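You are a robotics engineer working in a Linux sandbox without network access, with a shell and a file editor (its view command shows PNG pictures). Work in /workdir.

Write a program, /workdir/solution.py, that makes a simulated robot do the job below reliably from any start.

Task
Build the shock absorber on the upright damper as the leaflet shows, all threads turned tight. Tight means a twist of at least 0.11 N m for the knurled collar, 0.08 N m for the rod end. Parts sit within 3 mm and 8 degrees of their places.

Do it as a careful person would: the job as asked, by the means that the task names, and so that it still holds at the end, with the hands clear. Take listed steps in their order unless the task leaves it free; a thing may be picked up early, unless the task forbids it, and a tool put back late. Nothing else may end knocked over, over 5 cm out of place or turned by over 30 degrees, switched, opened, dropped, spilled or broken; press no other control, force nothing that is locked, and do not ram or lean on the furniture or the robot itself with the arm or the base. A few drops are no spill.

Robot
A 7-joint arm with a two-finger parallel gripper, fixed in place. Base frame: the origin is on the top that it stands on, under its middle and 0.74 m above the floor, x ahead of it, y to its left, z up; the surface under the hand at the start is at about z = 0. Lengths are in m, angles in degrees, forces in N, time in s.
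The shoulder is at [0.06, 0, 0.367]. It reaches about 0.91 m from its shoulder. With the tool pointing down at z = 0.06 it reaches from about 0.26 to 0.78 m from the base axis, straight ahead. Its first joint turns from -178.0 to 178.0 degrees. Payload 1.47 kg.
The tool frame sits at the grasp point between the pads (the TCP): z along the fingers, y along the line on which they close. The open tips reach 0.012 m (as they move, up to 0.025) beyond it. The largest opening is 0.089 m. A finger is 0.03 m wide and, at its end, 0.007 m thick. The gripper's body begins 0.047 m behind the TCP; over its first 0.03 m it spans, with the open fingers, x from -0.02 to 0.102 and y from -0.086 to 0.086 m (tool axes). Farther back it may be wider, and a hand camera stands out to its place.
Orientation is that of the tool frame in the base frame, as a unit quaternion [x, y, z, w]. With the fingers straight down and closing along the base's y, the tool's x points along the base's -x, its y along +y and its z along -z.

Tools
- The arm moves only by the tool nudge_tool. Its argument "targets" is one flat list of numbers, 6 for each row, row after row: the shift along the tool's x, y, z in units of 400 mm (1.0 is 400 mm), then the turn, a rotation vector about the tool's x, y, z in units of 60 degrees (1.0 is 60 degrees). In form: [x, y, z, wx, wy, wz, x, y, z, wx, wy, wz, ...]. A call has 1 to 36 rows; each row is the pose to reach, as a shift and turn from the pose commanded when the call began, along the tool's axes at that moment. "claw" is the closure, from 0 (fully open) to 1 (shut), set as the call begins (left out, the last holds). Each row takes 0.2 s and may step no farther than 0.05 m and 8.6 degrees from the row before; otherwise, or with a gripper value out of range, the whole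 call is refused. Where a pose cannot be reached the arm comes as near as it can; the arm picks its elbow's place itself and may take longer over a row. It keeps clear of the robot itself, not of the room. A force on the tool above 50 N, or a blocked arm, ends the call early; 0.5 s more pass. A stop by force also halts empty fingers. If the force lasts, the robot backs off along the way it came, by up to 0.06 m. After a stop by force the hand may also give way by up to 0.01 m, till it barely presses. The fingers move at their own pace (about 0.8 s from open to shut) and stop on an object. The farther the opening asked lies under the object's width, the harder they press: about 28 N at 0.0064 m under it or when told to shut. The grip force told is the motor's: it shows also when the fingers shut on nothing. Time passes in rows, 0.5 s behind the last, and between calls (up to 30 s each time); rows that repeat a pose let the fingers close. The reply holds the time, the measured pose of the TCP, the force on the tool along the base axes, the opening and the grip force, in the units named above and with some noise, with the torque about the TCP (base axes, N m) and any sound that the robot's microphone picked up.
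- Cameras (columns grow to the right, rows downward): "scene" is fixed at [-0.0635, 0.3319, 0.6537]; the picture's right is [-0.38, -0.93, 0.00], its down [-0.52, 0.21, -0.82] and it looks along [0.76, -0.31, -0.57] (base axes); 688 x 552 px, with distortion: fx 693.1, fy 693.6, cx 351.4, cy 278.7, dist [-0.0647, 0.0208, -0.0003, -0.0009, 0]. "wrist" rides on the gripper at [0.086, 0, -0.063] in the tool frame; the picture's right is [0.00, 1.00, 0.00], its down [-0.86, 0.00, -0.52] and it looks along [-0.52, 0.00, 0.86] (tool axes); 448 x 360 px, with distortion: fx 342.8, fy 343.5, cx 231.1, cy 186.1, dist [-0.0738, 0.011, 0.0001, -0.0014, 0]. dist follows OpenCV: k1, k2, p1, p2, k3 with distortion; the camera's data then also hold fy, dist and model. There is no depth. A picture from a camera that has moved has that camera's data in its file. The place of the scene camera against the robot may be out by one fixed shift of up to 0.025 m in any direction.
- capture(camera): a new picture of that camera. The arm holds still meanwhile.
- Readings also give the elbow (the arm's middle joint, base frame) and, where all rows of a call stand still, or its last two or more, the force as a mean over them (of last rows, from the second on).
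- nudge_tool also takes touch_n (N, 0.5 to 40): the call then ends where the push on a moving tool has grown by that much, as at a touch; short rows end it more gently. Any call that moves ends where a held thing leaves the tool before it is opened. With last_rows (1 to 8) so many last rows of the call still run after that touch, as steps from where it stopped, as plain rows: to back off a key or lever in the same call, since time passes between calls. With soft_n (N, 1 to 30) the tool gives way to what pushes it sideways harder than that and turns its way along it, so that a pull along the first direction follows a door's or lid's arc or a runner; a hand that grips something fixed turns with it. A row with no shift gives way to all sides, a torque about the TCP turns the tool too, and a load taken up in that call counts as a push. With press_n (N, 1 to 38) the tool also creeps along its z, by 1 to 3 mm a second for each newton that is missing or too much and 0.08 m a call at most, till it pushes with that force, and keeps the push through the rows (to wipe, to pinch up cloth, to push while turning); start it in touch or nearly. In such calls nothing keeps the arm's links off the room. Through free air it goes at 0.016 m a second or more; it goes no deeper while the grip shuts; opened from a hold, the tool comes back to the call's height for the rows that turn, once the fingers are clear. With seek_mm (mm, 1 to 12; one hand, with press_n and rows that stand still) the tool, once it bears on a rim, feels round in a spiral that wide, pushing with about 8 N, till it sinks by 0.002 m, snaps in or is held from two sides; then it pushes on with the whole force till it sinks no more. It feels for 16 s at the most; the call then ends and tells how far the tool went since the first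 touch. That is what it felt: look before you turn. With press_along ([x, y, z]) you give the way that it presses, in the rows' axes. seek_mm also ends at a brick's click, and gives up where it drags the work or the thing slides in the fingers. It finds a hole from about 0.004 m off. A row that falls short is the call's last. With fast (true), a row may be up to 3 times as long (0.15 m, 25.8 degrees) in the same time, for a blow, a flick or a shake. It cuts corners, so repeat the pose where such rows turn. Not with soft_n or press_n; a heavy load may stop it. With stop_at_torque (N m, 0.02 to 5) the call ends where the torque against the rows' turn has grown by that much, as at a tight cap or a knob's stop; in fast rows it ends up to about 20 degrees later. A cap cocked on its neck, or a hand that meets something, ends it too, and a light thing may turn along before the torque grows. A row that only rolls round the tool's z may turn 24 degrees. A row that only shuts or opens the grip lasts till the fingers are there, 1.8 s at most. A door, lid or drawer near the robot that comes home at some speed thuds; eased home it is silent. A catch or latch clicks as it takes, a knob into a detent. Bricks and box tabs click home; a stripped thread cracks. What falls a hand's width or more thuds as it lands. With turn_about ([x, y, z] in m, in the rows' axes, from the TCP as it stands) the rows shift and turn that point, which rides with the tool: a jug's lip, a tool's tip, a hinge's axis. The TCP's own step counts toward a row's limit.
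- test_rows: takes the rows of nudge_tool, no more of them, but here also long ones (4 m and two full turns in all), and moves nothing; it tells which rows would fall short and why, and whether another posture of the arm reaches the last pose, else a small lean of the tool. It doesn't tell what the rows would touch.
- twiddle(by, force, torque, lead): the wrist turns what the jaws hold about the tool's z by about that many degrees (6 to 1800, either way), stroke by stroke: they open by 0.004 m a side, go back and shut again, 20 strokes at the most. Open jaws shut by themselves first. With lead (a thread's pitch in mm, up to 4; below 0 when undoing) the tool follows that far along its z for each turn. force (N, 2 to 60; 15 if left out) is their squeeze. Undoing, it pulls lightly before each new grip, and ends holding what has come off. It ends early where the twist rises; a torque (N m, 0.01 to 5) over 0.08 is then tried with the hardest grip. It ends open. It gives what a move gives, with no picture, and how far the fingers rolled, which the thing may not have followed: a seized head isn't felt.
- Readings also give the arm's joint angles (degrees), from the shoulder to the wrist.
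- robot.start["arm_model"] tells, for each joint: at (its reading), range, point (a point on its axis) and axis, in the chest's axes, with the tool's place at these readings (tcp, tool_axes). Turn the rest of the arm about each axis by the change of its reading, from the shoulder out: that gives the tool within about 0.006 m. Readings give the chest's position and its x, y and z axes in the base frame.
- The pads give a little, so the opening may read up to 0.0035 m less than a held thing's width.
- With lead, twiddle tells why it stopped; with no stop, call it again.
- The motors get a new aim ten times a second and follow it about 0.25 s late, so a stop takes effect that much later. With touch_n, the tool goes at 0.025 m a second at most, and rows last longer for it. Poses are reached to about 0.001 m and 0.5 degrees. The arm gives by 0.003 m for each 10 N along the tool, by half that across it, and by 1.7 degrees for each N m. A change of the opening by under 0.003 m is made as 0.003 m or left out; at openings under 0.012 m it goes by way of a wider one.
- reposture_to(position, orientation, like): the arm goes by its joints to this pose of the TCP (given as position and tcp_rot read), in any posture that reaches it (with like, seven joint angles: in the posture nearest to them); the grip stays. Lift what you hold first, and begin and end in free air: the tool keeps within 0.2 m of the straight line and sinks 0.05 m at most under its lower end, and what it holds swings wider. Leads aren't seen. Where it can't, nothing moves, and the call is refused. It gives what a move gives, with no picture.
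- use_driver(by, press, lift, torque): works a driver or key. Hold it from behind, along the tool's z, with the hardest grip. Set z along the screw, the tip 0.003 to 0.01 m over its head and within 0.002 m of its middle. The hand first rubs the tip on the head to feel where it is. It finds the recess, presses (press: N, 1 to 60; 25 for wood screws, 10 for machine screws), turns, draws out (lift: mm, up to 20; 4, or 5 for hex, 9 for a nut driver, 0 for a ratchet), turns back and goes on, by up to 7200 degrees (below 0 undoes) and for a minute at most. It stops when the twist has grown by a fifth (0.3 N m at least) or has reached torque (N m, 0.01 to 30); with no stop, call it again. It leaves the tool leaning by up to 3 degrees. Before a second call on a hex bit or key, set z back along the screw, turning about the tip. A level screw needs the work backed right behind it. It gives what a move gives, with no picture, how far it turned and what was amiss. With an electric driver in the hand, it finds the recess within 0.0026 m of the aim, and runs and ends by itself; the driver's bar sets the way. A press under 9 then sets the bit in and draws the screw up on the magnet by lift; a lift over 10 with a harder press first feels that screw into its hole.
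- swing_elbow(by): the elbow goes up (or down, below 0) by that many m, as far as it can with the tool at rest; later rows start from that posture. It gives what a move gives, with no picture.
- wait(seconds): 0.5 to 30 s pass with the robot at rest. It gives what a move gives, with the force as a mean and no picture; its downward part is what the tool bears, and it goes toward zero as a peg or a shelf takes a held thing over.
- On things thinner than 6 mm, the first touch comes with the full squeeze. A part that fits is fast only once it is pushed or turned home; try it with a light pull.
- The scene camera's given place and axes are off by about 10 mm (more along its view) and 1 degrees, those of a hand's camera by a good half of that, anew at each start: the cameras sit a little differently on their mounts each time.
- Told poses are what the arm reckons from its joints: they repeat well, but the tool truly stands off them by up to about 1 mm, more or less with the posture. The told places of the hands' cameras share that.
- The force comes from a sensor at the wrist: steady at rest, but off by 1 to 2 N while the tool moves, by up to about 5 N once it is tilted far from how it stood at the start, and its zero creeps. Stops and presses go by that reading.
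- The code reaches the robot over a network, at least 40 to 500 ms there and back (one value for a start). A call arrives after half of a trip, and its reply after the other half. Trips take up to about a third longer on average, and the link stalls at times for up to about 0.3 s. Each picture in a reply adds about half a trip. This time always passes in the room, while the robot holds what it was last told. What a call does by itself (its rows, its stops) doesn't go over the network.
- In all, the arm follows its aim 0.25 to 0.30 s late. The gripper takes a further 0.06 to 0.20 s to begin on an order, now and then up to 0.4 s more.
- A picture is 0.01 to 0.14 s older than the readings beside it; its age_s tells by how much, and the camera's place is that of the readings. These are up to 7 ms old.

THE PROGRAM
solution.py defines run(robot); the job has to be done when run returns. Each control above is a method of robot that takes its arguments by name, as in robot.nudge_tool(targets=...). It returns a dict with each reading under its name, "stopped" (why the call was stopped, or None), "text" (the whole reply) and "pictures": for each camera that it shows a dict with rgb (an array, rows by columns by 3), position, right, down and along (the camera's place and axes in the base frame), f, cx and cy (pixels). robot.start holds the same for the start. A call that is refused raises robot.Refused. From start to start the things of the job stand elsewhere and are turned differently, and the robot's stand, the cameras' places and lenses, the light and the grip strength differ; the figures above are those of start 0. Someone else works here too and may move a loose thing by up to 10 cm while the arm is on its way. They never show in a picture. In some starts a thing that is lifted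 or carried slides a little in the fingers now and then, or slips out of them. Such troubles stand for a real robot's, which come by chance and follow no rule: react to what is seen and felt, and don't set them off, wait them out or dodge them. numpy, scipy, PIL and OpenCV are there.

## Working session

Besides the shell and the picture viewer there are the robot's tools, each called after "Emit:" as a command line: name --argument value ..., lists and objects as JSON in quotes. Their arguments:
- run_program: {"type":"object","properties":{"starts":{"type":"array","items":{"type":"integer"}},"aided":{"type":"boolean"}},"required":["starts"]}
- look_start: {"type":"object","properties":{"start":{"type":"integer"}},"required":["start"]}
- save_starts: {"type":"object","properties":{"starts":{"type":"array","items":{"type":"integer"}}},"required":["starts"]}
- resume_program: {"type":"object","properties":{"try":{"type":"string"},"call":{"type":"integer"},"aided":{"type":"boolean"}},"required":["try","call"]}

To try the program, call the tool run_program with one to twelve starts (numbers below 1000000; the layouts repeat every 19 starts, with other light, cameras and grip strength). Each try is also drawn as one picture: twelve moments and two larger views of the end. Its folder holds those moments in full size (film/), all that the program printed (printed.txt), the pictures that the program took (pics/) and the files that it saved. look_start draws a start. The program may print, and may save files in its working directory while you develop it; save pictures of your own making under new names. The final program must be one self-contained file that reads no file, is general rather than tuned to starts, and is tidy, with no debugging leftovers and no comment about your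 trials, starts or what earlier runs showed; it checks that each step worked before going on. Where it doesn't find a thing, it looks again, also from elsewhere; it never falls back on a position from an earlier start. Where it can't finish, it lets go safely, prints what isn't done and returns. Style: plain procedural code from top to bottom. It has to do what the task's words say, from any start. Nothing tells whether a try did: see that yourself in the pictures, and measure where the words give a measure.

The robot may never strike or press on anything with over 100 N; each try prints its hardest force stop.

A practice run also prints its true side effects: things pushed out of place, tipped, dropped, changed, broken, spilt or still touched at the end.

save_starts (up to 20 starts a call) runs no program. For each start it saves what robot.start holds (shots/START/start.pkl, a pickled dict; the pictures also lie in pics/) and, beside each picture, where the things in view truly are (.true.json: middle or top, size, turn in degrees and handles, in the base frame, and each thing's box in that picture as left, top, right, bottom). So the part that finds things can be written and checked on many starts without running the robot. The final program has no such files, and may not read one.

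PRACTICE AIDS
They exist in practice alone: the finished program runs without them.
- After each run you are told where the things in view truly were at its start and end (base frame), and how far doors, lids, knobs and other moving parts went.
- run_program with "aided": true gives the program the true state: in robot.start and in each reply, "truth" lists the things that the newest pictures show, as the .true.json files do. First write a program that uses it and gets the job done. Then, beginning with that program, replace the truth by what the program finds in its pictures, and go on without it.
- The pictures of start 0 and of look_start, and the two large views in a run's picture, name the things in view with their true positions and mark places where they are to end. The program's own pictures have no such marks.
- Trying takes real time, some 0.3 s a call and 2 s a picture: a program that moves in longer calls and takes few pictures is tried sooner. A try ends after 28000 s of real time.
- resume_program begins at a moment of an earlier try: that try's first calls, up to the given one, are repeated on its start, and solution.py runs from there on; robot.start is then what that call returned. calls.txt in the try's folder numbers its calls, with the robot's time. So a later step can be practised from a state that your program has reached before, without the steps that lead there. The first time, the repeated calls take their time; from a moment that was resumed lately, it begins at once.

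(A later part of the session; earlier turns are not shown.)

View /workdir/w/m.png

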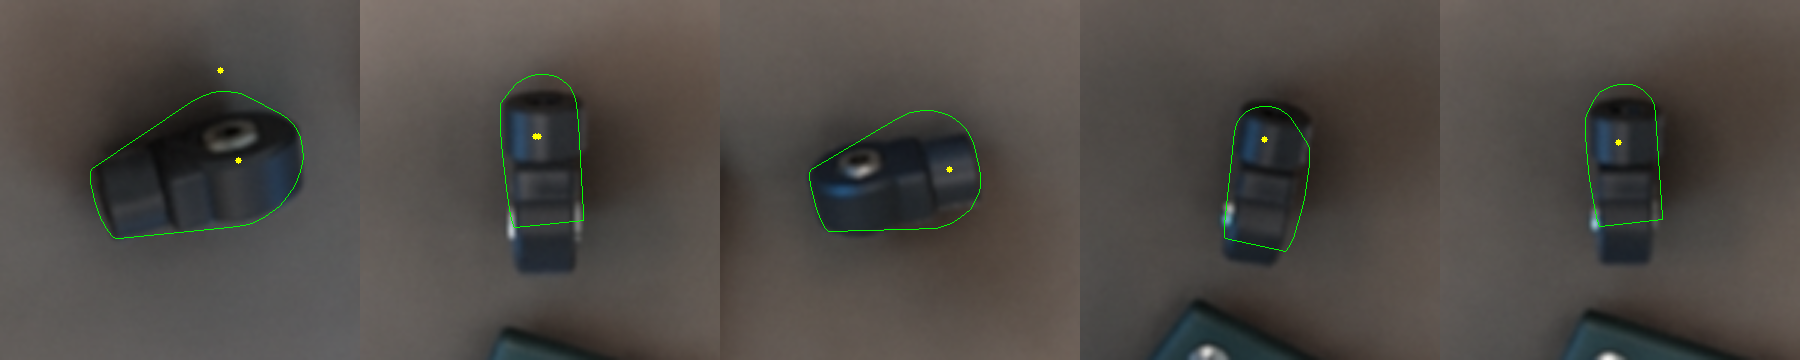

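```bash
cd /workdir; ls; wc -l src/*.py
```

```text
__pycache__
dev
pics
runs
shots
solution.py
src
start0
w
   71 src/a_head.py
  238 src/b_arm.py
  114 src/c_cam.py
  141 src/d_find.py
  220 src/e_parts.py
  291 src/f_handle.py
  233 src/g_build.py
   39 src/z_run.py
 1347 total
```

```bash
cd /workdir; cat src/a_head.py src/b_arm.py src/c_cam.py
```

```text
"""Builds the shock absorber on the upright damper, in the order that the leaflet shows."""
import contextlib
import itertools

import cv2
import numpy as np
from scipy.optimize import least_squares
from scipy.spatial.transform import Rotation

# The parts, in the leaflet's order (m). rings: the outline as (height, radius) from the part's
# lower end; width: what the jaws close on; tips: how high the fingertips hold it; seat: the height
# of its lower end on the damper; gap: the opening with which the fingertips press on its top.
PARTS = {
    'knurled collar': dict(hue=150, rings=[(0, .017), (.009, .017)], width=.034, tips=.0015, seat=.038),
    'short spring': dict(hue=272, rings=[(0, .013), (.022, .013)], width=.026, tips=.012, seat=.041, gap=.022),
    'spring divider': dict(hue='white', rings=[(0, .016), (.009, .016)], width=.032, tips=.0015, seat=.060, gap=.024),
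    'bump stop': dict(hue=304, rings=[(0, .0075), (.013, .0075)], width=.015, tips=.003, seat=.081, gap=.009),
    'long spring': dict(hue=209, rings=[(0, .013), (.048, .013)], width=.026, tips=.030, seat=.066, gap=.014),
    'spring cup': dict(hue=5, rings=[(0, .010), (.004, .015), (.012, .015)], width=.030, tips=.003, seat=.110, gap=.014),
    'rod end': dict(hue='black', rings=[(0, .006), (.008, .006)], width=.0105, tips=.013, seat=.128),
}
# The threads: pitch and depth (m), the twist at which the turning slows down, and the least that counts as tight.
THREADS = {'knurled collar': (.0015, .006, .105, .19), 'rod end': (.0008, .0048, .066, .09)}
EYE_HEIGHT, EYE_RADIUS, EYE_THICKNESS = .0205, .0095, .0105    # the rod end's flat eye
BOSS_HEIGHT = .006                                             # of the ring on the eye, over its middle
ROD_TIP = .130
PLATE = np.array([.045, .032, .006])                           # half length, half width, top
SCREWS = np.array([[x, y, .007] for x in (-.0365, .0365) for y in (-.0235, .0235)])
LEAFLET_WIDTH, LEAFLET_DEPTH, LEAFLET_HEIGHT, LEAFLET_SLOPE = .42, .193, .265, 55.0
TIPPING_LEAN = 52                                              # of the hand, as it takes a lying part
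SKEWS = (-30, -15, 15, 30)                                     # of the jaws against a lying part, at a pinch
SIDES = (0, 30, -30, 60, -60, 90, -90, 120, -120)              # yaws to try, from the most natural one
CATCH = 17                                                     # the turn after which a thread has caught
UP = np.array([0.0, 0.0, 1.0])
DIRECTIONS = np.array([[np.cos(a), np.sin(a)] for a in np.radians(np.arange(0, 360, 10))])

S = {}    # what is known in this run: readings, aim, camera mount, damper, parts


def heading(angle):
    return np.array([np.cos(np.radians(angle)), np.sin(np.radians(angle)), 0.0])


def bearing(vector):
    return np.degrees(np.arctan2(vector[1], vector[0]))


def wrap(angle):
    return (angle + 180) % 360 - 180


def turn(axis, angle):
    return Rotation.from_rotvec(np.asarray(axis, float) * angle, degrees=True).as_matrix()


def turn_between(first, second):
    """Rotation vector in degrees from one orientation to another, in the first one's axes."""
    return Rotation.from_matrix(first.T @ second).as_rotvec(degrees=True)


def hand(yaw, lean=0.0):
    """Fingers down with the camera towards yaw; a positive lean lowers the camera's side."""
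    return turn(UP, yaw) @ np.diag([1.0, -1.0, -1.0]) @ turn([0, 1, 0], -lean)


class Trouble(Exception):
    """A step that cannot be finished."""


class Slipped(Exception):
    """The held part has left the fingers."""


# ---------------------------------------------------------------- the arm and the room around it

def forward(joints):
    """TCP, tool axes, and a point and the direction of each joint's axis."""
    model = S['model']
    axes, shift, points, directions = np.eye(3), np.zeros(3), [], []
    for axis, point, change in zip(model['axis'], model['point'], joints - model['at']):
        points.append(axes @ point + shift)
        directions.append(axes @ axis)
        spin = cv2.Rodrigues(axis * np.radians(change))[0]
        shift, axes = shift + axes @ (point - spin @ point), axes @ spin
    return (axes @ model['tcp'] + shift + S['chest'], axes @ model['tool_axes'].T,
            np.array(points) + S['chest'], np.array(directions))


def azimuth(place):
    return bearing(place - S['shoulder'])


def radius(place):
    return np.linalg.norm((place - S['shoulder'])[:2])


def yaw_lean(axes):
    yaw = bearing(axes[:, 1]) + 90
    return yaw, np.degrees(np.arctan2(-axes[:, 2] @ heading(yaw), -axes[2, 2]))


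def posture(place, axes, easy=True):
    """Elbow-up joint angles for a pose, or None if it is not within (easy) reach."""
    towards = azimuth(place - 0.2 * axes[:, 2])
    joints = np.array([towards, 10, 0, 90, 0, 80, wrap(towards - yaw_lean(axes)[0])])
    for _ in range(40):
        tcp, tool, points, directions = forward(joints)
        error = np.r_[place - tcp, 0.3 * tool @ np.radians(turn_between(tool, axes))]
        if np.linalg.norm(error) < 5e-4:
            free = 25 < joints[3] < 174 and (-20 if abs(joints[4]) < 5 else 15) < joints[5] < 160
            return joints if not easy or free and np.abs(joints[[0, 4, 6]]).max() < 160 else None
        slopes = np.delete(np.vstack([np.cross(directions, tcp - points).T, 0.3 * directions.T]), 2, 1)
        step = np.linalg.solve(slopes.T @ slopes + 1e-5 * np.eye(6), slopes.T @ error)
        joints += np.insert(np.degrees(step) * min(1, 0.4 / np.abs(step).max()), 2, 0)
    return None


def finger_length(opening):
    return np.interp(opening, [.035, .045, .060, .089], [.025, .0237, .0212, .0125])


def hand_points(opening):
    """Points that fill the fingers, body and camera, in the tool frame."""
    tip, y = finger_length(opening), opening / 2
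    finger = [(-.0155, .0155, y, y + .007, tip - .011, tip, .006),
              (-.0155, .0155, y, y + .014, -.015, tip - .011, .008),
              (-.017, .017, y, y + .032, -.030, -.015, .012),
              (-.017, .017, .010, y + .048, -.085, -.032, .016)]
    boxes = finger + [(a, b, -d, -c, e, f, g) for a, b, c, d, e, f, g in finger] + [
        (-.021, .029, -.05, .05, -.080, -.047, .017), (-.040, .040, -.05, .05, -.260, -.080, .030),
        (.060, .110, -.025, .025, -.100, -.063, .017), (.036, .085, -.015, .015, -.125, -.085, .020),
        (-.055, -.030, -.017, .017, -.118, -.081, .018)]
    grids = [np.meshgrid(*[np.linspace(box[k], box[k + 1], int((box[k + 1] - box[k]) / box[6]) + 2)
                           for k in (0, 2, 4)]) for box in boxes]
    return np.vstack([np.stack(grid, -1).reshape(-1, 3) for grid in grids])


def box_distance(points, middle, half, yaw=0.0):
    outside = np.abs((points - middle) @ turn(UP, yaw)) - half
    return np.linalg.norm(np.maximum(outside, 0), axis=1) + np.minimum(outside.max(1), 0)


def post_distance(points, place, size, top):
    aside, above = np.linalg.norm(points[:, :2] - place[:2], axis=1) - size, points[:, 2] - top
    return np.hypot(np.maximum(aside, 0), np.maximum(above, 0)) + np.minimum(np.maximum(aside, above), 0)


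def fixture_gaps(points, damper=True):
    """Distance of each point from the robot's stand, the damper and the leaflet."""
    gaps = [box_distance(points, [0, .038, .0925], [.140, .173, .015]) - 0.002,
            post_distance(points, np.zeros(2), .11, .08), post_distance(points, S['shoulder'], .09, .45)]
    if 'damper' in S and damper:
        gaps += [box_distance(points, S['damper'], PLATE, S['along']) - 0.001,
                 post_distance(points, S['damper'], .014, .084),
                 post_distance(points, S['damper'], .009, ROD_TIP + .002)]
        gaps += [post_distance(points, S['damper'], max(PARTS[name]['width'] / 2, EYE_RADIUS) + .001,
                               PARTS[name]['seat'] + length(name)) for name in S['fitted']]
    if 'leaflet' in S:
        foot, yaw = S['leaflet']
        along, front, height = ((points - foot) @ turn(UP, yaw)).T
        slope = np.radians(LEAFLET_SLOPE)
        gaps += [front + LEAFLET_DEPTH,
                 np.max([np.abs(along) - LEAFLET_WIDTH / 2 - 0.008, height - LEAFLET_HEIGHT,
                         front * np.sin(slope) + height * np.cos(slope)], 0) - 0.004]
    return np.min(gaps, 0)


def clearance(points, ignore=()):
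    """Least distance from points to the fixtures and to the parts that lie about."""
    gaps = [fixture_gaps(points, 'damper' not in ignore)]
    for name, (middle, axes) in S['places'].items():
        if name not in ignore:
            body = outline(name, middle, axes)
            size = np.linalg.norm((body - middle)[:, :2], axis=1).max()
            gaps.append(post_distance(points, middle, size, body[:, 2].max()) - 0.001)
    return np.min(gaps)


def room_at(place, axes, opening, ignore=()):
    return clearance(place + hand_points(opening) @ axes.T, ignore)


def reachable(place, axes):
    """The arm reaches the pose, with its forearm clear of the room."""
    joints = posture(place, axes)
    if joints is None:
        return False
    points = forward(joints)[2]
    forearm = np.vstack([np.linspace(points[3], place - 0.25 * axes[:, 2], 8), points[5:].mean(0)])
    return clearance(forearm) > 0.065 and forearm[:, 2].min() > 0.08


def note(reply):
    S['at'] = np.array(reply['position'], float)
    S['axes'] = Rotation.from_quat(reply['tcp_rot']).as_matrix()
    S['force'], S['torque'] = np.array(reply['ft_force']), np.array(reply['torque'])
    S['joints'], S['width'] = np.array(reply['joint angles']), reply['grip_width']
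    return not reply['stopped']


def follow(poses, **options):
    """Runs the TCP through (place, axes) poses; False if the arm stopped or fell short on the way."""
    for first in range(0, len(poses), 36):
        place, axes = S['aim']
        rows = [np.r_[axes.T @ (p - place) / 0.4, turn_between(axes, a) / 60] for p, a in poses[first:first + 36]]
        S['aim'] = poses[first + len(rows) - 1]
        arrived = note(S['robot'].nudge_tool(targets=np.concatenate(rows).tolist(), **options))
        arrived = arrived and np.linalg.norm(S['at'] - S['aim'][0]) < 0.007
        if not arrived:
            S['aim'] = S['at'], S['axes']
        if S['held'] and abs(S['width'] - S['gripped']) > 0.004:
            raise Slipped()
        if not arrived:
            return False
    return True


def line(start, goal, step=0.04):
    twist = turn_between(start[1], goal[1])
    count = int(max(np.linalg.norm(goal[0] - start[0]) / step, np.linalg.norm(twist) / 8)) + 1
    return [(start[0] + (goal[0] - start[0]) * share, start[1] @ turn(twist, share))
            for share in np.arange(1, count + 1) / count]


def move(place, axes=None, step=0.04, **options):
    return follow(line(S['aim'], (place, S['aim'][1] if axes is None else axes), step), **options)


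def rise(by):
    move(S['aim'][0] + by * UP)


def jaws(opening):
    S['opening'] = float(np.clip(opening, 0, 0.089))
    follow([S['aim']] * 3, claw=1 - S['opening'] / 0.089)


def settle(place, axes, within=0.0012):
    """Corrects the aim till the measured pose is the wanted one."""
    for _ in range(3):
        if np.linalg.norm(S['at'] - place) < within and np.linalg.norm(turn_between(S['axes'], axes)) < 0.7:
            break
        S['aim'] = S['at'], S['axes']
        move(place, axes)


def arc(start, goal):
    """Poses along an even turn of all joints, which keeps the wrist off its limits and its dead point."""
    ends = [posture(*pose, easy=False) for pose in (start, goal)]
    if any(end is None for end in ends):
        return line(start, goal)
    ends[0][6] = S['joints'][6] + wrap(ends[0][6] - S['joints'][6])
    poses = [start]
    fine = [forward(joints)[:2] for joints in np.linspace(*ends, int(np.abs(ends[1] - ends[0]).max()) + 2)]
    for pose, after in zip(fine[:-1], fine[1:]):
        if np.linalg.norm(after[0] - poses[-1][0]) > 0.042 or np.linalg.norm(turn_between(poses[-1][1], after[1])) > 8:
            poses.append(pose)
    return poses[1:] + line(poses[-1], goal)


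def route(place, axes):
    """The lowest way to a pose that keeps the hand, and what it holds, clear of everything."""
    start, points = S['aim'], hand_points(S['opening'])
    if S['held']:
        points = np.vstack([points, outline(S['held'], *S['hold'])])
    ends = [p + points @ a.T for p, a in (start, (place, axes))]
    margin = min(0.012, *(clearance(end) - 0.001 for end in ends))
    floor = min(0.06, *(end[:, 2].min() - 0.004 for end in ends))
    poses = arc(start, (place, axes))
    for height in np.arange(max(start[0][2], place[2]), 0.40, 0.03):
        if all(clearance(p + points @ a.T) > margin and (p + points @ a.T)[:, 2].min() > floor for p, a in poses):
            break
        high = [(np.r_[p[:2], height], a) for p, a in (start, (place, axes))]
        poses = line(start, high[0]) + arc(*high) + line(high[1], (place, axes))
    return poses


def raise_elbow():
    """Keeps the elbow over the arm, where it meets neither a wall nor the leaflet."""
    across = heading(azimuth(S['at'] - 0.25 * S['axes'][:, 2]) + 90)
    if abs((forward(S['joints'])[2][3] - S['shoulder']) @ across) > 0.07:
        with contextlib.suppress(S['robot'].Refused):
            note(S['robot'].swing_elbow(by=0.3))


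def mend_posture():
    """Brings a wound-up arm back to its usual posture, high above the table and away from the leaflet."""
    debug('! posture', np.round(S['joints']))
    rise(max(0.3 - S['at'][2], 0))
    place = S['shoulder'] * [1, 1, 0] + 0.45 * heading(azimuth(S['damper'])) + 0.4 * UP
    place, axes = place + 0.08 * heading(S['leaflet'][1] + 90), hand(azimuth(place))
    move(place)
    with contextlib.suppress(S['robot'].Refused):
        note(S['robot'].reposture_to(position=place.tolist(), like=posture(place, axes, easy=False).tolist(),
                                     orientation=Rotation.from_matrix(axes).as_quat().tolist()))
    S['aim'] = S['at'], S['axes']


def travel(place, axes):
    for attempt in range(4):
        if 'leaflet' in S and (attempt == 2 or S['joints'][5] < -35):
            mend_posture()
        follow(route(place, axes))
        raise_elbow()
        if np.linalg.norm(S['at'] - place) < 0.004 and np.linalg.norm(turn_between(S['axes'], axes)) < 2:
            return settle(place, axes)
        debug('! travel off', np.round((S['at'] - place) * 1000, 1))
        S['aim'] = S['at'], S['axes']
    raise Trouble('the arm does not get to where it is needed')

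# ---------------------------------------------------------------- pictures

def view_of(picture):
    rgb = cv2.GaussianBlur(picture['rgb'].astype(np.float32), (0, 0), 0.6) + 6
    return dict(rgb=rgb, origin=np.array(picture['position'], float), fix=np.zeros(6),
                axes=np.array([picture['right'], picture['down'], picture['along']], float).T,
                matrix=np.array([[picture['f'], 0, picture['cx']],
                                 [0, picture.get('fy', picture['f']), picture['cy']], [0, 0, 1]]),
                dist=np.array(picture.get('dist', np.zeros(5)), float))


def camera_pose(view):
    fix = view['fix']
    return (view['origin'] + view['axes'] @ fix[:3],
            view['axes'] @ Rotation.from_rotvec(fix[3:]).as_matrix())


def project(view, points):
    origin, axes = camera_pose(view)
    local = (np.asarray(points) - origin) @ axes
    depth = np.maximum(local[..., 2], 1e-3)
    x, y = np.clip(local[..., 0] / depth, -1.5, 1.5), np.clip(local[..., 1] / depth, -1.5, 1.5)
    k1, k2, p1, p2, k3 = view['dist']
    r2 = x * x + y * y
    gain = 1 + r2 * (k1 + r2 * (k2 + r2 * k3))
    u = x * gain + 2 * p1 * x * y + p2 * (r2 + 2 * x * x)
    v = y * gain + p1 * (r2 + 2 * y * y) + 2 * p2 * x * y
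    m = view['matrix']
    return np.stack([m[0, 0] * u + m[0, 2], m[1, 1] * v + m[1, 2]], -1)


def on_level(view, pixel, height):
    """Where the ray through a pixel meets the given height."""
    origin, axes = camera_pose(view)
    x, y = cv2.undistortPoints(np.array([[pixel]], float), view['matrix'], view['dist'])[0, 0]
    ray = axes @ [x, y, 1.0]
    return origin + ray * (height - origin[2]) / min(ray[2], -1e-3)


def sample(view, image, points):
    """The image at a grid of points in the room; zero where they are out of the picture."""
    pixels = project(view, points).astype(np.float32)
    return cv2.remap(image, pixels[..., 0], pixels[..., 1], cv2.INTER_LINEAR)


def ring(radius, count=48):
    angles = np.arange(count) * 2 * np.pi / count
    return radius * np.stack([np.cos(angles), np.sin(angles), 0 * angles], -1)


def tints(rgb):
    """Logarithms of red over green, blue over green, and brightness."""
    logs = np.log(np.maximum(rgb, 1))
    return logs[..., 0] - logs[..., 1], logs[..., 2] - logs[..., 1], logs.mean(-1)


def tints_round(view, place, radii):
    """The median tints on rings round a place on the table, or None if they are out of the picture."""
    seen = sample(view, view['rgb'], np.array([ring(size) + place + 0.005 * UP for size in radii]))
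    seen = seen[seen.min(-1) > 5]
    return np.median(tints(seen), 1) if len(seen) > 70 else None


def spot_damper(view):
    """Rough place of the damper: a blue cap on a plate that is darker and greener than the table."""
    red, blue, _ = tints(view['rgb'])
    count, _, stats, middles = cv2.connectedComponentsWithStats((blue - red > 0.7).astype(np.uint8))
    best, least = None, 4.0
    for k in range(1, count):
        place = on_level(view, middles[k], 0.026) * [1, 1, 0]
        size = np.sqrt(stats[k, cv2.CC_STAT_AREA]) * np.linalg.norm(place - view['origin']) / view['matrix'][0, 0]
        plate, table = (tints_round(view, place, radii) for radii in ((.022, .026, .030), (.065, .075, .085)))
        if 0.2 < np.linalg.norm(place) < 0.9 and plate is not None and table is not None:
            misfit = np.linalg.norm((np.r_[plate - table, size] - [-.35, .1, -.3, .018]) / [.07, .04, .13, .004])
            if misfit < least:
                best, least = place, misfit
    return best


def spot_screws(view, place, yaws):
    """The plate's middle, its heading and the pixels of its screw heads (None where hidden)."""
    step, half = 0.0005, 190
    x, y = np.meshgrid(*2 * [np.arange(-half, half + 1) * step])
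    grid = np.stack([place[0] + x, place[1] + y, 0 * x + SCREWS[0, 2]], -1)
    flat = np.log(np.maximum(sample(view, np.ascontiguousarray(view['rgb'][..., 0]), grid), 6))
    disc = cv2.getStructuringElement(cv2.MORPH_ELLIPSE, (23, 23))
    heads = cv2.morphologyEx(cv2.GaussianBlur(flat, (0, 0), 1), cv2.MORPH_TOPHAT, disc)
    heads = np.minimum(heads, 0.6)
    spots = cv2.GaussianBlur(heads, (0, 0), 3) - cv2.GaussianBlur(heads, (0, 0), 9)
    reach, best = 70, (-1, None, None)
    for yaw, scale in itertools.product(yaws, np.arange(0.85, 1.16, 0.03)):
        offsets = np.rint(scale * SCREWS @ turn(UP, yaw).T / step).astype(int)[:, :2] + half - reach
        total = sum(spots[j:j + 2 * reach + 1, i:i + 2 * reach + 1] for i, j in offsets)
        _, score, _, corner = cv2.minMaxLoc(total)
        if score > best[0]:
            best = (score, yaw, offsets + corner)
    score, yaw, cells = best
    pixels = []
    for i, j in cells:
        patch = flat[j - 13:j + 14, i - 13:i + 14]
        rim = np.concatenate([patch[0], patch[-1], patch[:, 0], patch[:, -1]])
        _, labels = cv2.connectedComponents((patch > np.median(rim) + 0.4).astype(np.uint8))
        inner = [k for k in np.unique(labels[8:19, 8:19]) if k]
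        head = np.isin(labels, inner).astype(np.uint8)
        pixels.append(None)
        if head.any() and not (head[[0, -1]].any() or head[:, [0, -1]].any()):
            moments = cv2.moments(cv2.convexHull(cv2.findNonZero(head)))
            if 70 < moments['m00'] < 330:
                middle = np.array([moments['m10'], moments['m01'], 0]) / moments['m00']
                pixels[-1] = project(view, grid[j - 13, i - 13] + middle * step)
    middle = np.mean([grid[j, i] for i, j in cells], 0) * [1, 1, 0]
    return middle, yaw, pixels
```

```bash
cd /workdir; cat src/d_find.py src/e_parts.py
```

```text
# ---------------------------------------------------------------- finding the damper and the leaflet

def look():
    view = view_of(S['robot'].capture(camera='wrist')['pictures']['wrist'])
    view.update(fix=S['mount'], at=S['at'], tool=S['axes'], opening=S['width'])
    return view


def viewpoint(target, distance):
    """A pose from which the hand's camera looks down at a point, or None."""
    for yaw, lean in itertools.product((0, 40, -40, 80, -80), (-15, -30, 0, -40)):
        axes = hand(azimuth(target) + yaw, lean)
        place = target - axes @ (S['lens'] + distance * S['gaze'])
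        if room_at(place, axes, 0.089) > 0.02 and reachable(place, axes):
            return place, axes
    return None


def damper_guesses():
    """Likely places of the damper, from the first pictures and then from a look around."""
    for picture in S['robot'].start['pictures'].values():
        yield spot_damper(view_of(picture))
    towards = azimuth(S['at'])
    tucked = S['shoulder'] * [1, 1, 0] + 0.25 * heading(towards) + 0.45 * UP
    travel(tucked, S['aim'][1])
    yield spot_damper(view_of(S['robot'].capture(camera='scene')['pictures']['scene']))
    for yaw in (140, 95, 45, -45, -95, -140):
        travel(tucked, hand(towards + yaw))
        yield spot_damper(look())


def find_damper():
    raise_elbow()
    for guess in damper_guesses():
        if guess is None:
            continue
        roll = wrap(yaw_lean(S['aim'][1])[0] - azimuth(S['at']) + S['joints'][6]) - S['joints'][6]
        over = S['shoulder'] * [1, 1, 0] + 0.33 * heading(azimuth(guess)) + 0.37 * UP
        move(np.r_[S['aim'][0][:2], over[2]])
        travel(over, hand(azimuth(over) + np.clip(roll, -140, 140)))
        travel(over, hand(azimuth(over)))
        pose = viewpoint(guess, 0.43)
        if pose is not None:
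            travel(*pose)
        view = look()
        place = spot_damper(view)
        if place is not None:
            place, yaw, pixels = spot_screws(view, place, azimuth(place) + np.arange(-90, 90, 2))
            if sum(pixel is not None for pixel in pixels) >= 2:
                return place, yaw
    raise Trouble('the damper was not found')


def outward():
    """The heading of the plate's long side, away from the robot."""
    return S['along'] + 180 * (abs(wrap(S['along'] - azimuth(S['damper']))) > 90)


def feel_rod():
    """Shuts the jaws on the bare rod from two sides, which draws the hand exactly over it."""
    for roll in (90, 0):
        tool = hand(outward() - roll * np.sign(wrap(outward() - azimuth(S['damper'])) + 1e-6))
        travel(S['damper'] + 0.175 * UP, tool)
        jaws(0.03)
        if not move(S['damper'] + 0.145 * UP, step=0.005, touch_n=5):
            raise Trouble('the fingers do not get round the rod')
        jaws(0)
        follow([S['aim']] * 2)
        if not 0.003 < S['width'] < 0.007:
            raise Trouble('the rod is not where it was seen')
        S['damper'] = S['damper'] + (S['at'] - S['damper']) @ tool[:, 1] * tool[:, 1]
        jaws(0.03)
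        rise(0.03)
    jaws(0.089)


def fit_mount(views, place, yaw, felt):
    """Fits the camera's mount, the plate's heading and, unless it was felt, its place to the screws."""
    sightings = [(view, k, pixel) for view in views
                 for k, pixel in enumerate(spot_screws(dict(view, fix=S['mount']), place, yaw + np.arange(-4, 5, 2))[2])
                 if pixel is not None]
    if len(sightings) < 12:
        raise Trouble('the damper could not be measured')

    def misses(values):
        screws = SCREWS @ turn(UP, values[6]).T + place + np.r_[values[7:], 0]
        return np.concatenate([project(dict(view, fix=values[:6]), screws[k]) - pixel for view, k, pixel in sightings]
                              + [values[:6] / 0.05, values[7:] * (1e5 if felt else 1)])

    fit = least_squares(misses, np.r_[S['mount'], yaw, 0, 0], loss='soft_l1', f_scale=0.5, x_scale='jac')
    debug('calib', len(sightings), np.median(np.abs(fit.fun)), np.abs(fit.fun).max(), fit.x, place + np.r_[fit.x[7:], 0])
    if np.median(np.abs(fit.fun)) > 1.0:
        raise Trouble('the damper could not be measured')
    S['mount'], S['along'], S['damper'] = fit.x[:6], fit.x[6], place + np.r_[fit.x[7:], 0]


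def calibrate(place, yaw):
    """Measures the damper's place and the camera's mount, by looking from all round and by touch."""
    views = []
    for roll, height, aside, lean in ((0, .30, .07, 0), (0, .17, 0, 0), (-60, .17, .03, 0), (-125, .17, 0, 0),
                                      (-90, .28, .04, 0), (0, .22, 0, -20), (60, .17, .03, 0),
                                      (125, .17, 0, 0), (90, .28, .04, 0), (0, .19, .06, 0)):
        towards = azimuth(place) + roll
        travel(place + aside * heading(towards) + height * UP, hand(towards, lean))
        views.append(look())
    fit_mount(views, place, yaw, felt=False)
    fit_mount(views, S['damper'], S['along'], felt=False)
    feel_rod()
    fit_mount(views, S['damper'], S['along'], felt=True)


def find_leaflet(views):
    """The middle of the leaflet's foot and its heading, with its front to the left of that."""
    kinds = []    # per view: 1 for the paper, -1 for the brown table, 0 for the rest
    table = [tints_round(view, S['damper'], (.06, .07, .08)) for view in views]
    table = np.median([tint[0] - tint[1] for tint in table if tint is not None])
    for view in views:
        red, blue, light = tints(view['rgb'])
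        brown = red - blue > table - 0.12
        paper = ~brown & (light > np.percentile(light, 99) - 0.5)
        paper = cv2.morphologyEx(paper.astype(np.uint8), cv2.MORPH_CLOSE, np.ones((5, 5)))
        _, labels, stats, _ = cv2.connectedComponentsWithStats(paper)
        sheet = np.isin(labels, 1 + np.flatnonzero(stats[1:, cv2.CC_STAT_AREA] > 3000))
        kinds.append(np.where(sheet, 1, np.where(brown, -1, 0)).astype(np.float32))
    along, back = np.meshgrid(np.arange(-.46, .46, .002), np.arange(.02, .24, .001))
    span, best = int(LEAFLET_WIDTH / .002), (0, None, None)
    for yaw in np.add.outer([0, 180], S['along'] + np.arange(-12, 12.1, 0.5)).ravel():
        grid = S['damper'] + along[..., None] * heading(yaw) + back[..., None] * heading(yaw - 90)
        seen = np.clip(sum(sample(view, kind, grid) for view, kind in zip(views, kinds)), -1, 1)
        seen = cv2.blur(seen, (1, 5))
        step = np.roll(seen, -3, 0) - np.maximum(np.roll(seen, 3, 0), -0.5)
        score = cv2.blur(step, (span, 1), borderType=cv2.BORDER_CONSTANT)[6:-6]
        row, column = np.unravel_index(np.argmax(score), score.shape)
        if score[row, column] > best[0]:
            best = score[row, column], grid[row + 6, column], yaw
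    debug('leaflet', best)
    if best[0] < 0.5:
        raise Trouble('the leaflet was not found')
    return best[1:]


# ---------------------------------------------------------------- finding the parts

def length(name):
    return EYE_HEIGHT + EYE_RADIUS if name == 'rod end' else PARTS[name]['rings'][-1][0]


def outline(name, middle, axes):
    """Points on a part's edges. Its z runs from its lower end up, its y through the rod end's eye."""
    points = [ring(size) + height * UP for height, size in PARTS[name]['rings']]
    if name == 'rod end':
        points += [ring(EYE_RADIUS)[:, [0, 2, 1]] + [0, side * EYE_THICKNESS / 2, EYE_HEIGHT] for side in (-1, 1)]
    return middle + (np.vstack(points) - length(name) / 2 * UP) @ axes.T


def open_ground(view, level):
    """The pixels in which neither a fixture nor a finger hides what lies at the given height."""
    rows, columns = view['rgb'].shape[:2]
    pixels = np.stack(np.meshgrid(np.arange(1.5, columns, 4), np.arange(1.5, rows, 4)), -1)
    origin, axes = camera_pose(view)
    rays = cv2.undistortPoints(pixels.reshape(-1, 1, 2), view['matrix'], view['dist'])[:, 0]
    rays = np.c_[rays, np.ones(len(rays))] @ axes.T
    rays /= np.maximum(-rays[:, 2:], 0.05)
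    gaps = np.min([fixture_gaps(origin + rays * (origin[2] - height))
                   for height in np.arange(level, min(origin[2], LEAFLET_HEIGHT), 0.012)], 0)
    free = (cv2.resize(gaps.reshape(pixels.shape[:2]), (columns, rows)) > 0.001).astype(np.uint8)
    points = hand_points(view['opening'])
    for side in (-1, 1):
        finger = points[(points[:, 1] * side > 0) & (points[:, 2] > -0.031)]
        hull = cv2.convexHull(project(view, view['at'] + finger @ view['tool'].T).astype(np.int32))
        cv2.fillConvexPoly(free, hull, 0)
    return cv2.erode(free, np.ones((5, 5)), borderType=cv2.BORDER_CONSTANT, borderValue=0) > 0


def contrasts(view, free):
    """The tints of each pixel less those of the table around it."""
    span = 0.075 * view['matrix'][0, 0] / view['origin'][2]
    shrink = 15 / span
    small = cv2.resize(view['rgb'], None, fx=shrink, fy=shrink, interpolation=cv2.INTER_AREA)
    hidden = cv2.resize((~free).astype(np.float32), small.shape[1::-1], interpolation=cv2.INTER_AREA) > 0.1
    small = cv2.inpaint(np.clip(small, 0, 255).astype(np.uint8), hidden.astype(np.uint8), 3, cv2.INPAINT_NS)
    table = cv2.resize(cv2.medianBlur(small, 15).astype(np.float32), free.shape[::-1])
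    return [own - around for own, around in zip(tints(view['rgb']), tints(table))]


def likeness(name, red, blue, light, plate):
    """How strongly each pixel shows the part's colour; on the tinted plate, only a strong colour counts."""
    hue, strength = PARTS[name]['hue'], np.hypot(red, blue)
    if hue == 'white':
        strength = 1.3 * light * (strength < 0.3)
    elif hue == 'black':
        strength = (0.6 * -light + 0.5 * np.clip(blue - red, -0.4, 0.3)) * ((strength < 0.42) | (blue > abs(red) / 2))
    else:
        strength *= np.abs(wrap(np.degrees(np.arctan2(blue, red)) - hue)) < (15 if 250 < hue < 330 else 25)
    return strength * (~plate | (strength > 0.7))


def off_plate(place):
    """How far a place lies beside the damper's plate; below zero, it is on it."""
    return box_distance(np.array([[*place[:2], 0]]), S['damper'], PLATE + UP, S['along'])[0]


def ground(place):
    return PLATE[2] * (off_plate(place) < 0)


def resting(name, lean, place, yaw):
    """A loose part's pose, its top leaning towards yaw: 0 upright, 90 lying, 180 upside down."""
    axes = turn(UP, yaw) @ turn([0, 1, 0], lean) @ turn(UP, 90)
    return np.r_[place[:2], ground(place) - outline(name, np.zeros(3), axes)[:, 2].min()], axes


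def filled(blob):
    return cv2.fillConvexPoly(np.zeros(blob.shape, np.uint8), cv2.convexHull(np.argwhere(blob)[:, ::-1]), 1)


def silhouette(view, name, strength, blob, free):
    """How far a blob extends in each of a ring of directions, and where that is its own edge."""
    plain = PARTS[name]['hue'] in ('white', 'black')
    grow = int(0.006 * view['matrix'][0, 0] / view['origin'][2]) | 1 if plain else 3
    near = cv2.dilate(filled(blob), cv2.getStructuringElement(cv2.MORPH_ELLIPSE, (grow, grow))) * free
    if plain:    # shadows blur the tints of these, but only their own edges are sharp
        logs = np.log(view['rgb']) * 1000
        logs = cv2.GaussianBlur(logs, (0, 0), 0.7) - 0.8 * (name == 'rod end') * cv2.GaussianBlur(logs, (0, 0), 3)
        slopes = [cv2.Sobel(logs, cv2.CV_32F, *way, scale=1 / 8).astype(np.int16) for way in ((1, 0), (0, 1))]
        least = max(50, 7 * np.median(np.abs(slopes[0][free])))
        pixels = np.argwhere(cv2.Canny(*slopes, least, 2 * least, L2gradient=True) * near)[:, ::-1]
    else:
        x, y, width, height = cv2.boundingRect(near)
        fine = cv2.resize((strength * near)[y:y + height, x:x + width], None, fx=3, fy=3)
        pixels = (np.argwhere(fine > 0.42 * np.percentile(strength[blob], 75))[:, ::-1] - 1) / 3 + [x, y]
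    if len(pixels) < 12:
        return None, np.zeros(len(DIRECTIONS), bool)
    extents = pixels @ DIRECTIONS.T
    outer = np.rint(pixels[extents.argmax(0)]).astype(int)
    return extents.max(0), cv2.erode(free.astype(np.uint8), np.ones((5, 5)))[outer[:, 1], outer[:, 0]] > 0


def fit_outline(view, name, lean, guess, extents, own, boss):
    """Fits a part's place and yaw to a silhouette; gives its pose and the misfit in m."""
    def pose_of(values):
        return resting(name, lean, values, values[2])

    scale = np.linalg.norm(pose_of(guess)[0] - view['origin']) / view['matrix'][0, 0] * 1000

    def misses(values):
        middle, axes = pose_of(values[1:])
        model = (project(view, outline(name, middle, axes)) @ DIRECTIONS.T).max(0)
        result = [((model - extents) * scale + values[0])[own], 3 * values[:1]]
        if boss is not None:
            eye = middle + axes[:, 2] * (EYE_HEIGHT - length(name) / 2) + BOSS_HEIGHT * UP
            result += 4 * [(project(view, eye) - boss) * scale]
        return np.concatenate(result)

    fit = least_squares(misses, np.r_[0, guess], loss='soft_l1', f_scale=0.5, x_scale='jac', max_nfev=15)
    return pose_of(fit.x[1:]), np.sqrt(np.mean(fit.fun ** 2)) / 1000


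def spot_boss(view, place, light, blob):
    """The pixel in the middle of the bright ring on the lying rod end's eye."""
    def shifted(by):
        pixels = project(view, place) - project(view, place + by)
        return cv2.warpAffine(light, np.c_[np.eye(2), pixels], light.shape[::-1])

    bright, around = (np.array([shifted(by) for by in ring(size, 12)]) for size in (0.0027, 0.006))
    response = np.min(bright - around, 0) + np.maximum(bright.min(0) - light, 0)
    return np.array(cv2.minMaxLoc(cv2.GaussianBlur(response, (0, 0), 0.8), filled(blob))[3], float)


def upside_down(view, place, colours, blob, pixel):
    """The cup shows its spigot: then its far rim lies lower, and so seems nearer to the dark bore."""
    strength, inner = likeness('spring cup', *colours), cv2.erode(filled(blob), np.ones(2 * [int(0.012 / pixel)]))
    bore = cv2.minMaxLoc(cv2.GaussianBlur(colours[2], (0, 0), 0.0015 / pixel), inner)[2]
    bore = on_level(view, bore, ground(place) + length('spring cup'))
    rim = bore + 0.014 * heading(bearing(bore - view['origin']))
    return sample(view, strength, rim[None, None])[0, 0] < 0.5 * np.percentile(strength[blob], 75)


def patches(view, name, strength, level):
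    """The patches that have a part's colour and size: their pixels, their place and a pixel's size there."""
    joined = cv2.morphologyEx((strength > level).astype(np.uint8), cv2.MORPH_CLOSE, np.ones((7, 7)))
    count, labels, stats, middles = cv2.connectedComponentsWithStats(joined)
    for k in range(1, count):
        place = on_level(view, middles[k], length(name) / 2 if name != 'rod end' else 0.006)
        pixel = np.linalg.norm(place - view['origin']) / view['matrix'][0, 0]
        size = stats[k, 2:4].max() * pixel / max(length(name), PARTS[name]['width'])
        if 0.4 < size < 2.2 and np.linalg.norm(place - S['damper']) < 0.55:
            blob = (labels == k) & (strength > level)
            if np.percentile(strength[blob], 75) > 0.3:
                yield blob, place, pixel


def spot_part(view, name, free, colours):
    """The best match for a loose part in a view: (misfit, pose, share of its outline seen), or None."""
    strength = likeness(name, *colours).astype(np.float32) * free
    stances = [(0, 0), (90, 0), (90, 60), (90, 120)]
    if name == 'spring cup':
        stances += [(90, 180), (90, 240), (90, 300)]
    if name == 'rod end':
        stances = [(0, 0), (0, 90), (94, 0), (94, 90), (94, 180), (94, 270)]
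    best = None
    for level in (0.2, 0.35, 0.5):    # the higher levels part it from the edge of a shadow
        for blob, place, pixel in patches(view, name, strength, level):
            extents, own = silhouette(view, name, strength, blob, free)
            for lean, yaw in stances if own.mean() > 0.6 else ():
                boss = spot_boss(view, place, colours[2], blob) if lean == 94 else None
                if name == 'spring cup' and lean == 0 and S['dropped']:
                    lean = 180 * upside_down(view, place, colours, blob, pixel)
                pose, misfit = fit_outline(view, name, lean, np.r_[place[:2], yaw], extents, own, boss)
                misfit += 0.001 * (1 - own.mean())
                unlikely = 0.3 * pixel * (lean == 90) + 0.001 * (lean == 0 and name == 'rod end' and not S['stood'])
                if misfit < 0.0012 + 0.7 * pixel and (best is None or misfit + unlikely < best[0]):
                    best = misfit + unlikely, pose, own.mean()
        if best is not None and best[0] < 0.0008:
            break
    return best


def spot_parts(view, names):
    """The matches of the named parts in a view; the coloured ones come first and hide what is behind."""
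    free = open_ground(view, 0.002)
    colours, found = contrasts(view, free) + [~free], {}
    if S['dropped']:    # then a part may lie on the plate
        free = open_ground(view, PLATE[2] + 0.004)
    taken = np.zeros(free.shape, np.uint8)
    for name in names:
        if PARTS[name]['hue'] not in ('white', 'black'):
            taken[free & (likeness(name, *colours) > 0.55)] = 1
    taken = cv2.morphologyEx(taken, cv2.MORPH_OPEN, np.ones((2, 2)))
    for name in sorted(names, key=lambda name: {'white': 1, 'black': 2}.get(PARTS[name]['hue'], 0)):
        plain = PARTS[name]['hue'] in ('white', 'black')
        match = spot_part(view, name, free & ~(plain & (cv2.dilate(taken, np.ones((7, 7))) > 0)), colours)
        if match:
            found[name] = match
            cv2.fillConvexPoly(taken, cv2.convexHull(project(view, outline(name, *match[1])).astype(np.int32)), 1)
    return found


def level_edges(view):
    slope = cv2.Sobel(cv2.GaussianBlur(np.log(view['rgb']), (0, 0), 0.8), cv2.CV_32F, 0, 1, scale=1 / 8)
    size = np.linalg.norm(slope, axis=2)
    return size ** 2 / (size ** 2 + 0.06 ** 2)


def spot_slide(first, view, name, hold):
    """How far a part has slid out of the fingers since the first view."""
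    body = outline(name, *hold)
    pixels = project(first, first['at'] + body @ first['tool'].T)
    mask = cv2.fillConvexPoly(np.zeros(first['rgb'].shape[:2], np.uint8), cv2.convexHull(pixels.astype(np.int32)), 1)
    rows, columns = np.nonzero(cv2.dilate(cv2.erode(mask, np.ones((1, 11))), np.ones((15, 1))))
    before, edges = level_edges(first)[rows, columns], level_edges(view)
    slides, scores = np.arange(-0.008, 0.0101, 0.0002), []
    for slide in slides:
        moved = project(first, first['at'] + (body + [0, 0, slide]) @ first['tool'].T)
        to_row, to_column = (np.polyval(np.polyfit(pixels[:, k], moved[:, k], 1), own)
                             for k, own in ((1, rows), (0, columns)))
        after = cv2.remap(edges, *(np.float32(own[None]) for own in (to_column, to_row)), cv2.INTER_LINEAR)
        scores.append(np.corrcoef(before, after[0])[0, 1])
    return slides[np.argmax(scores)]
```

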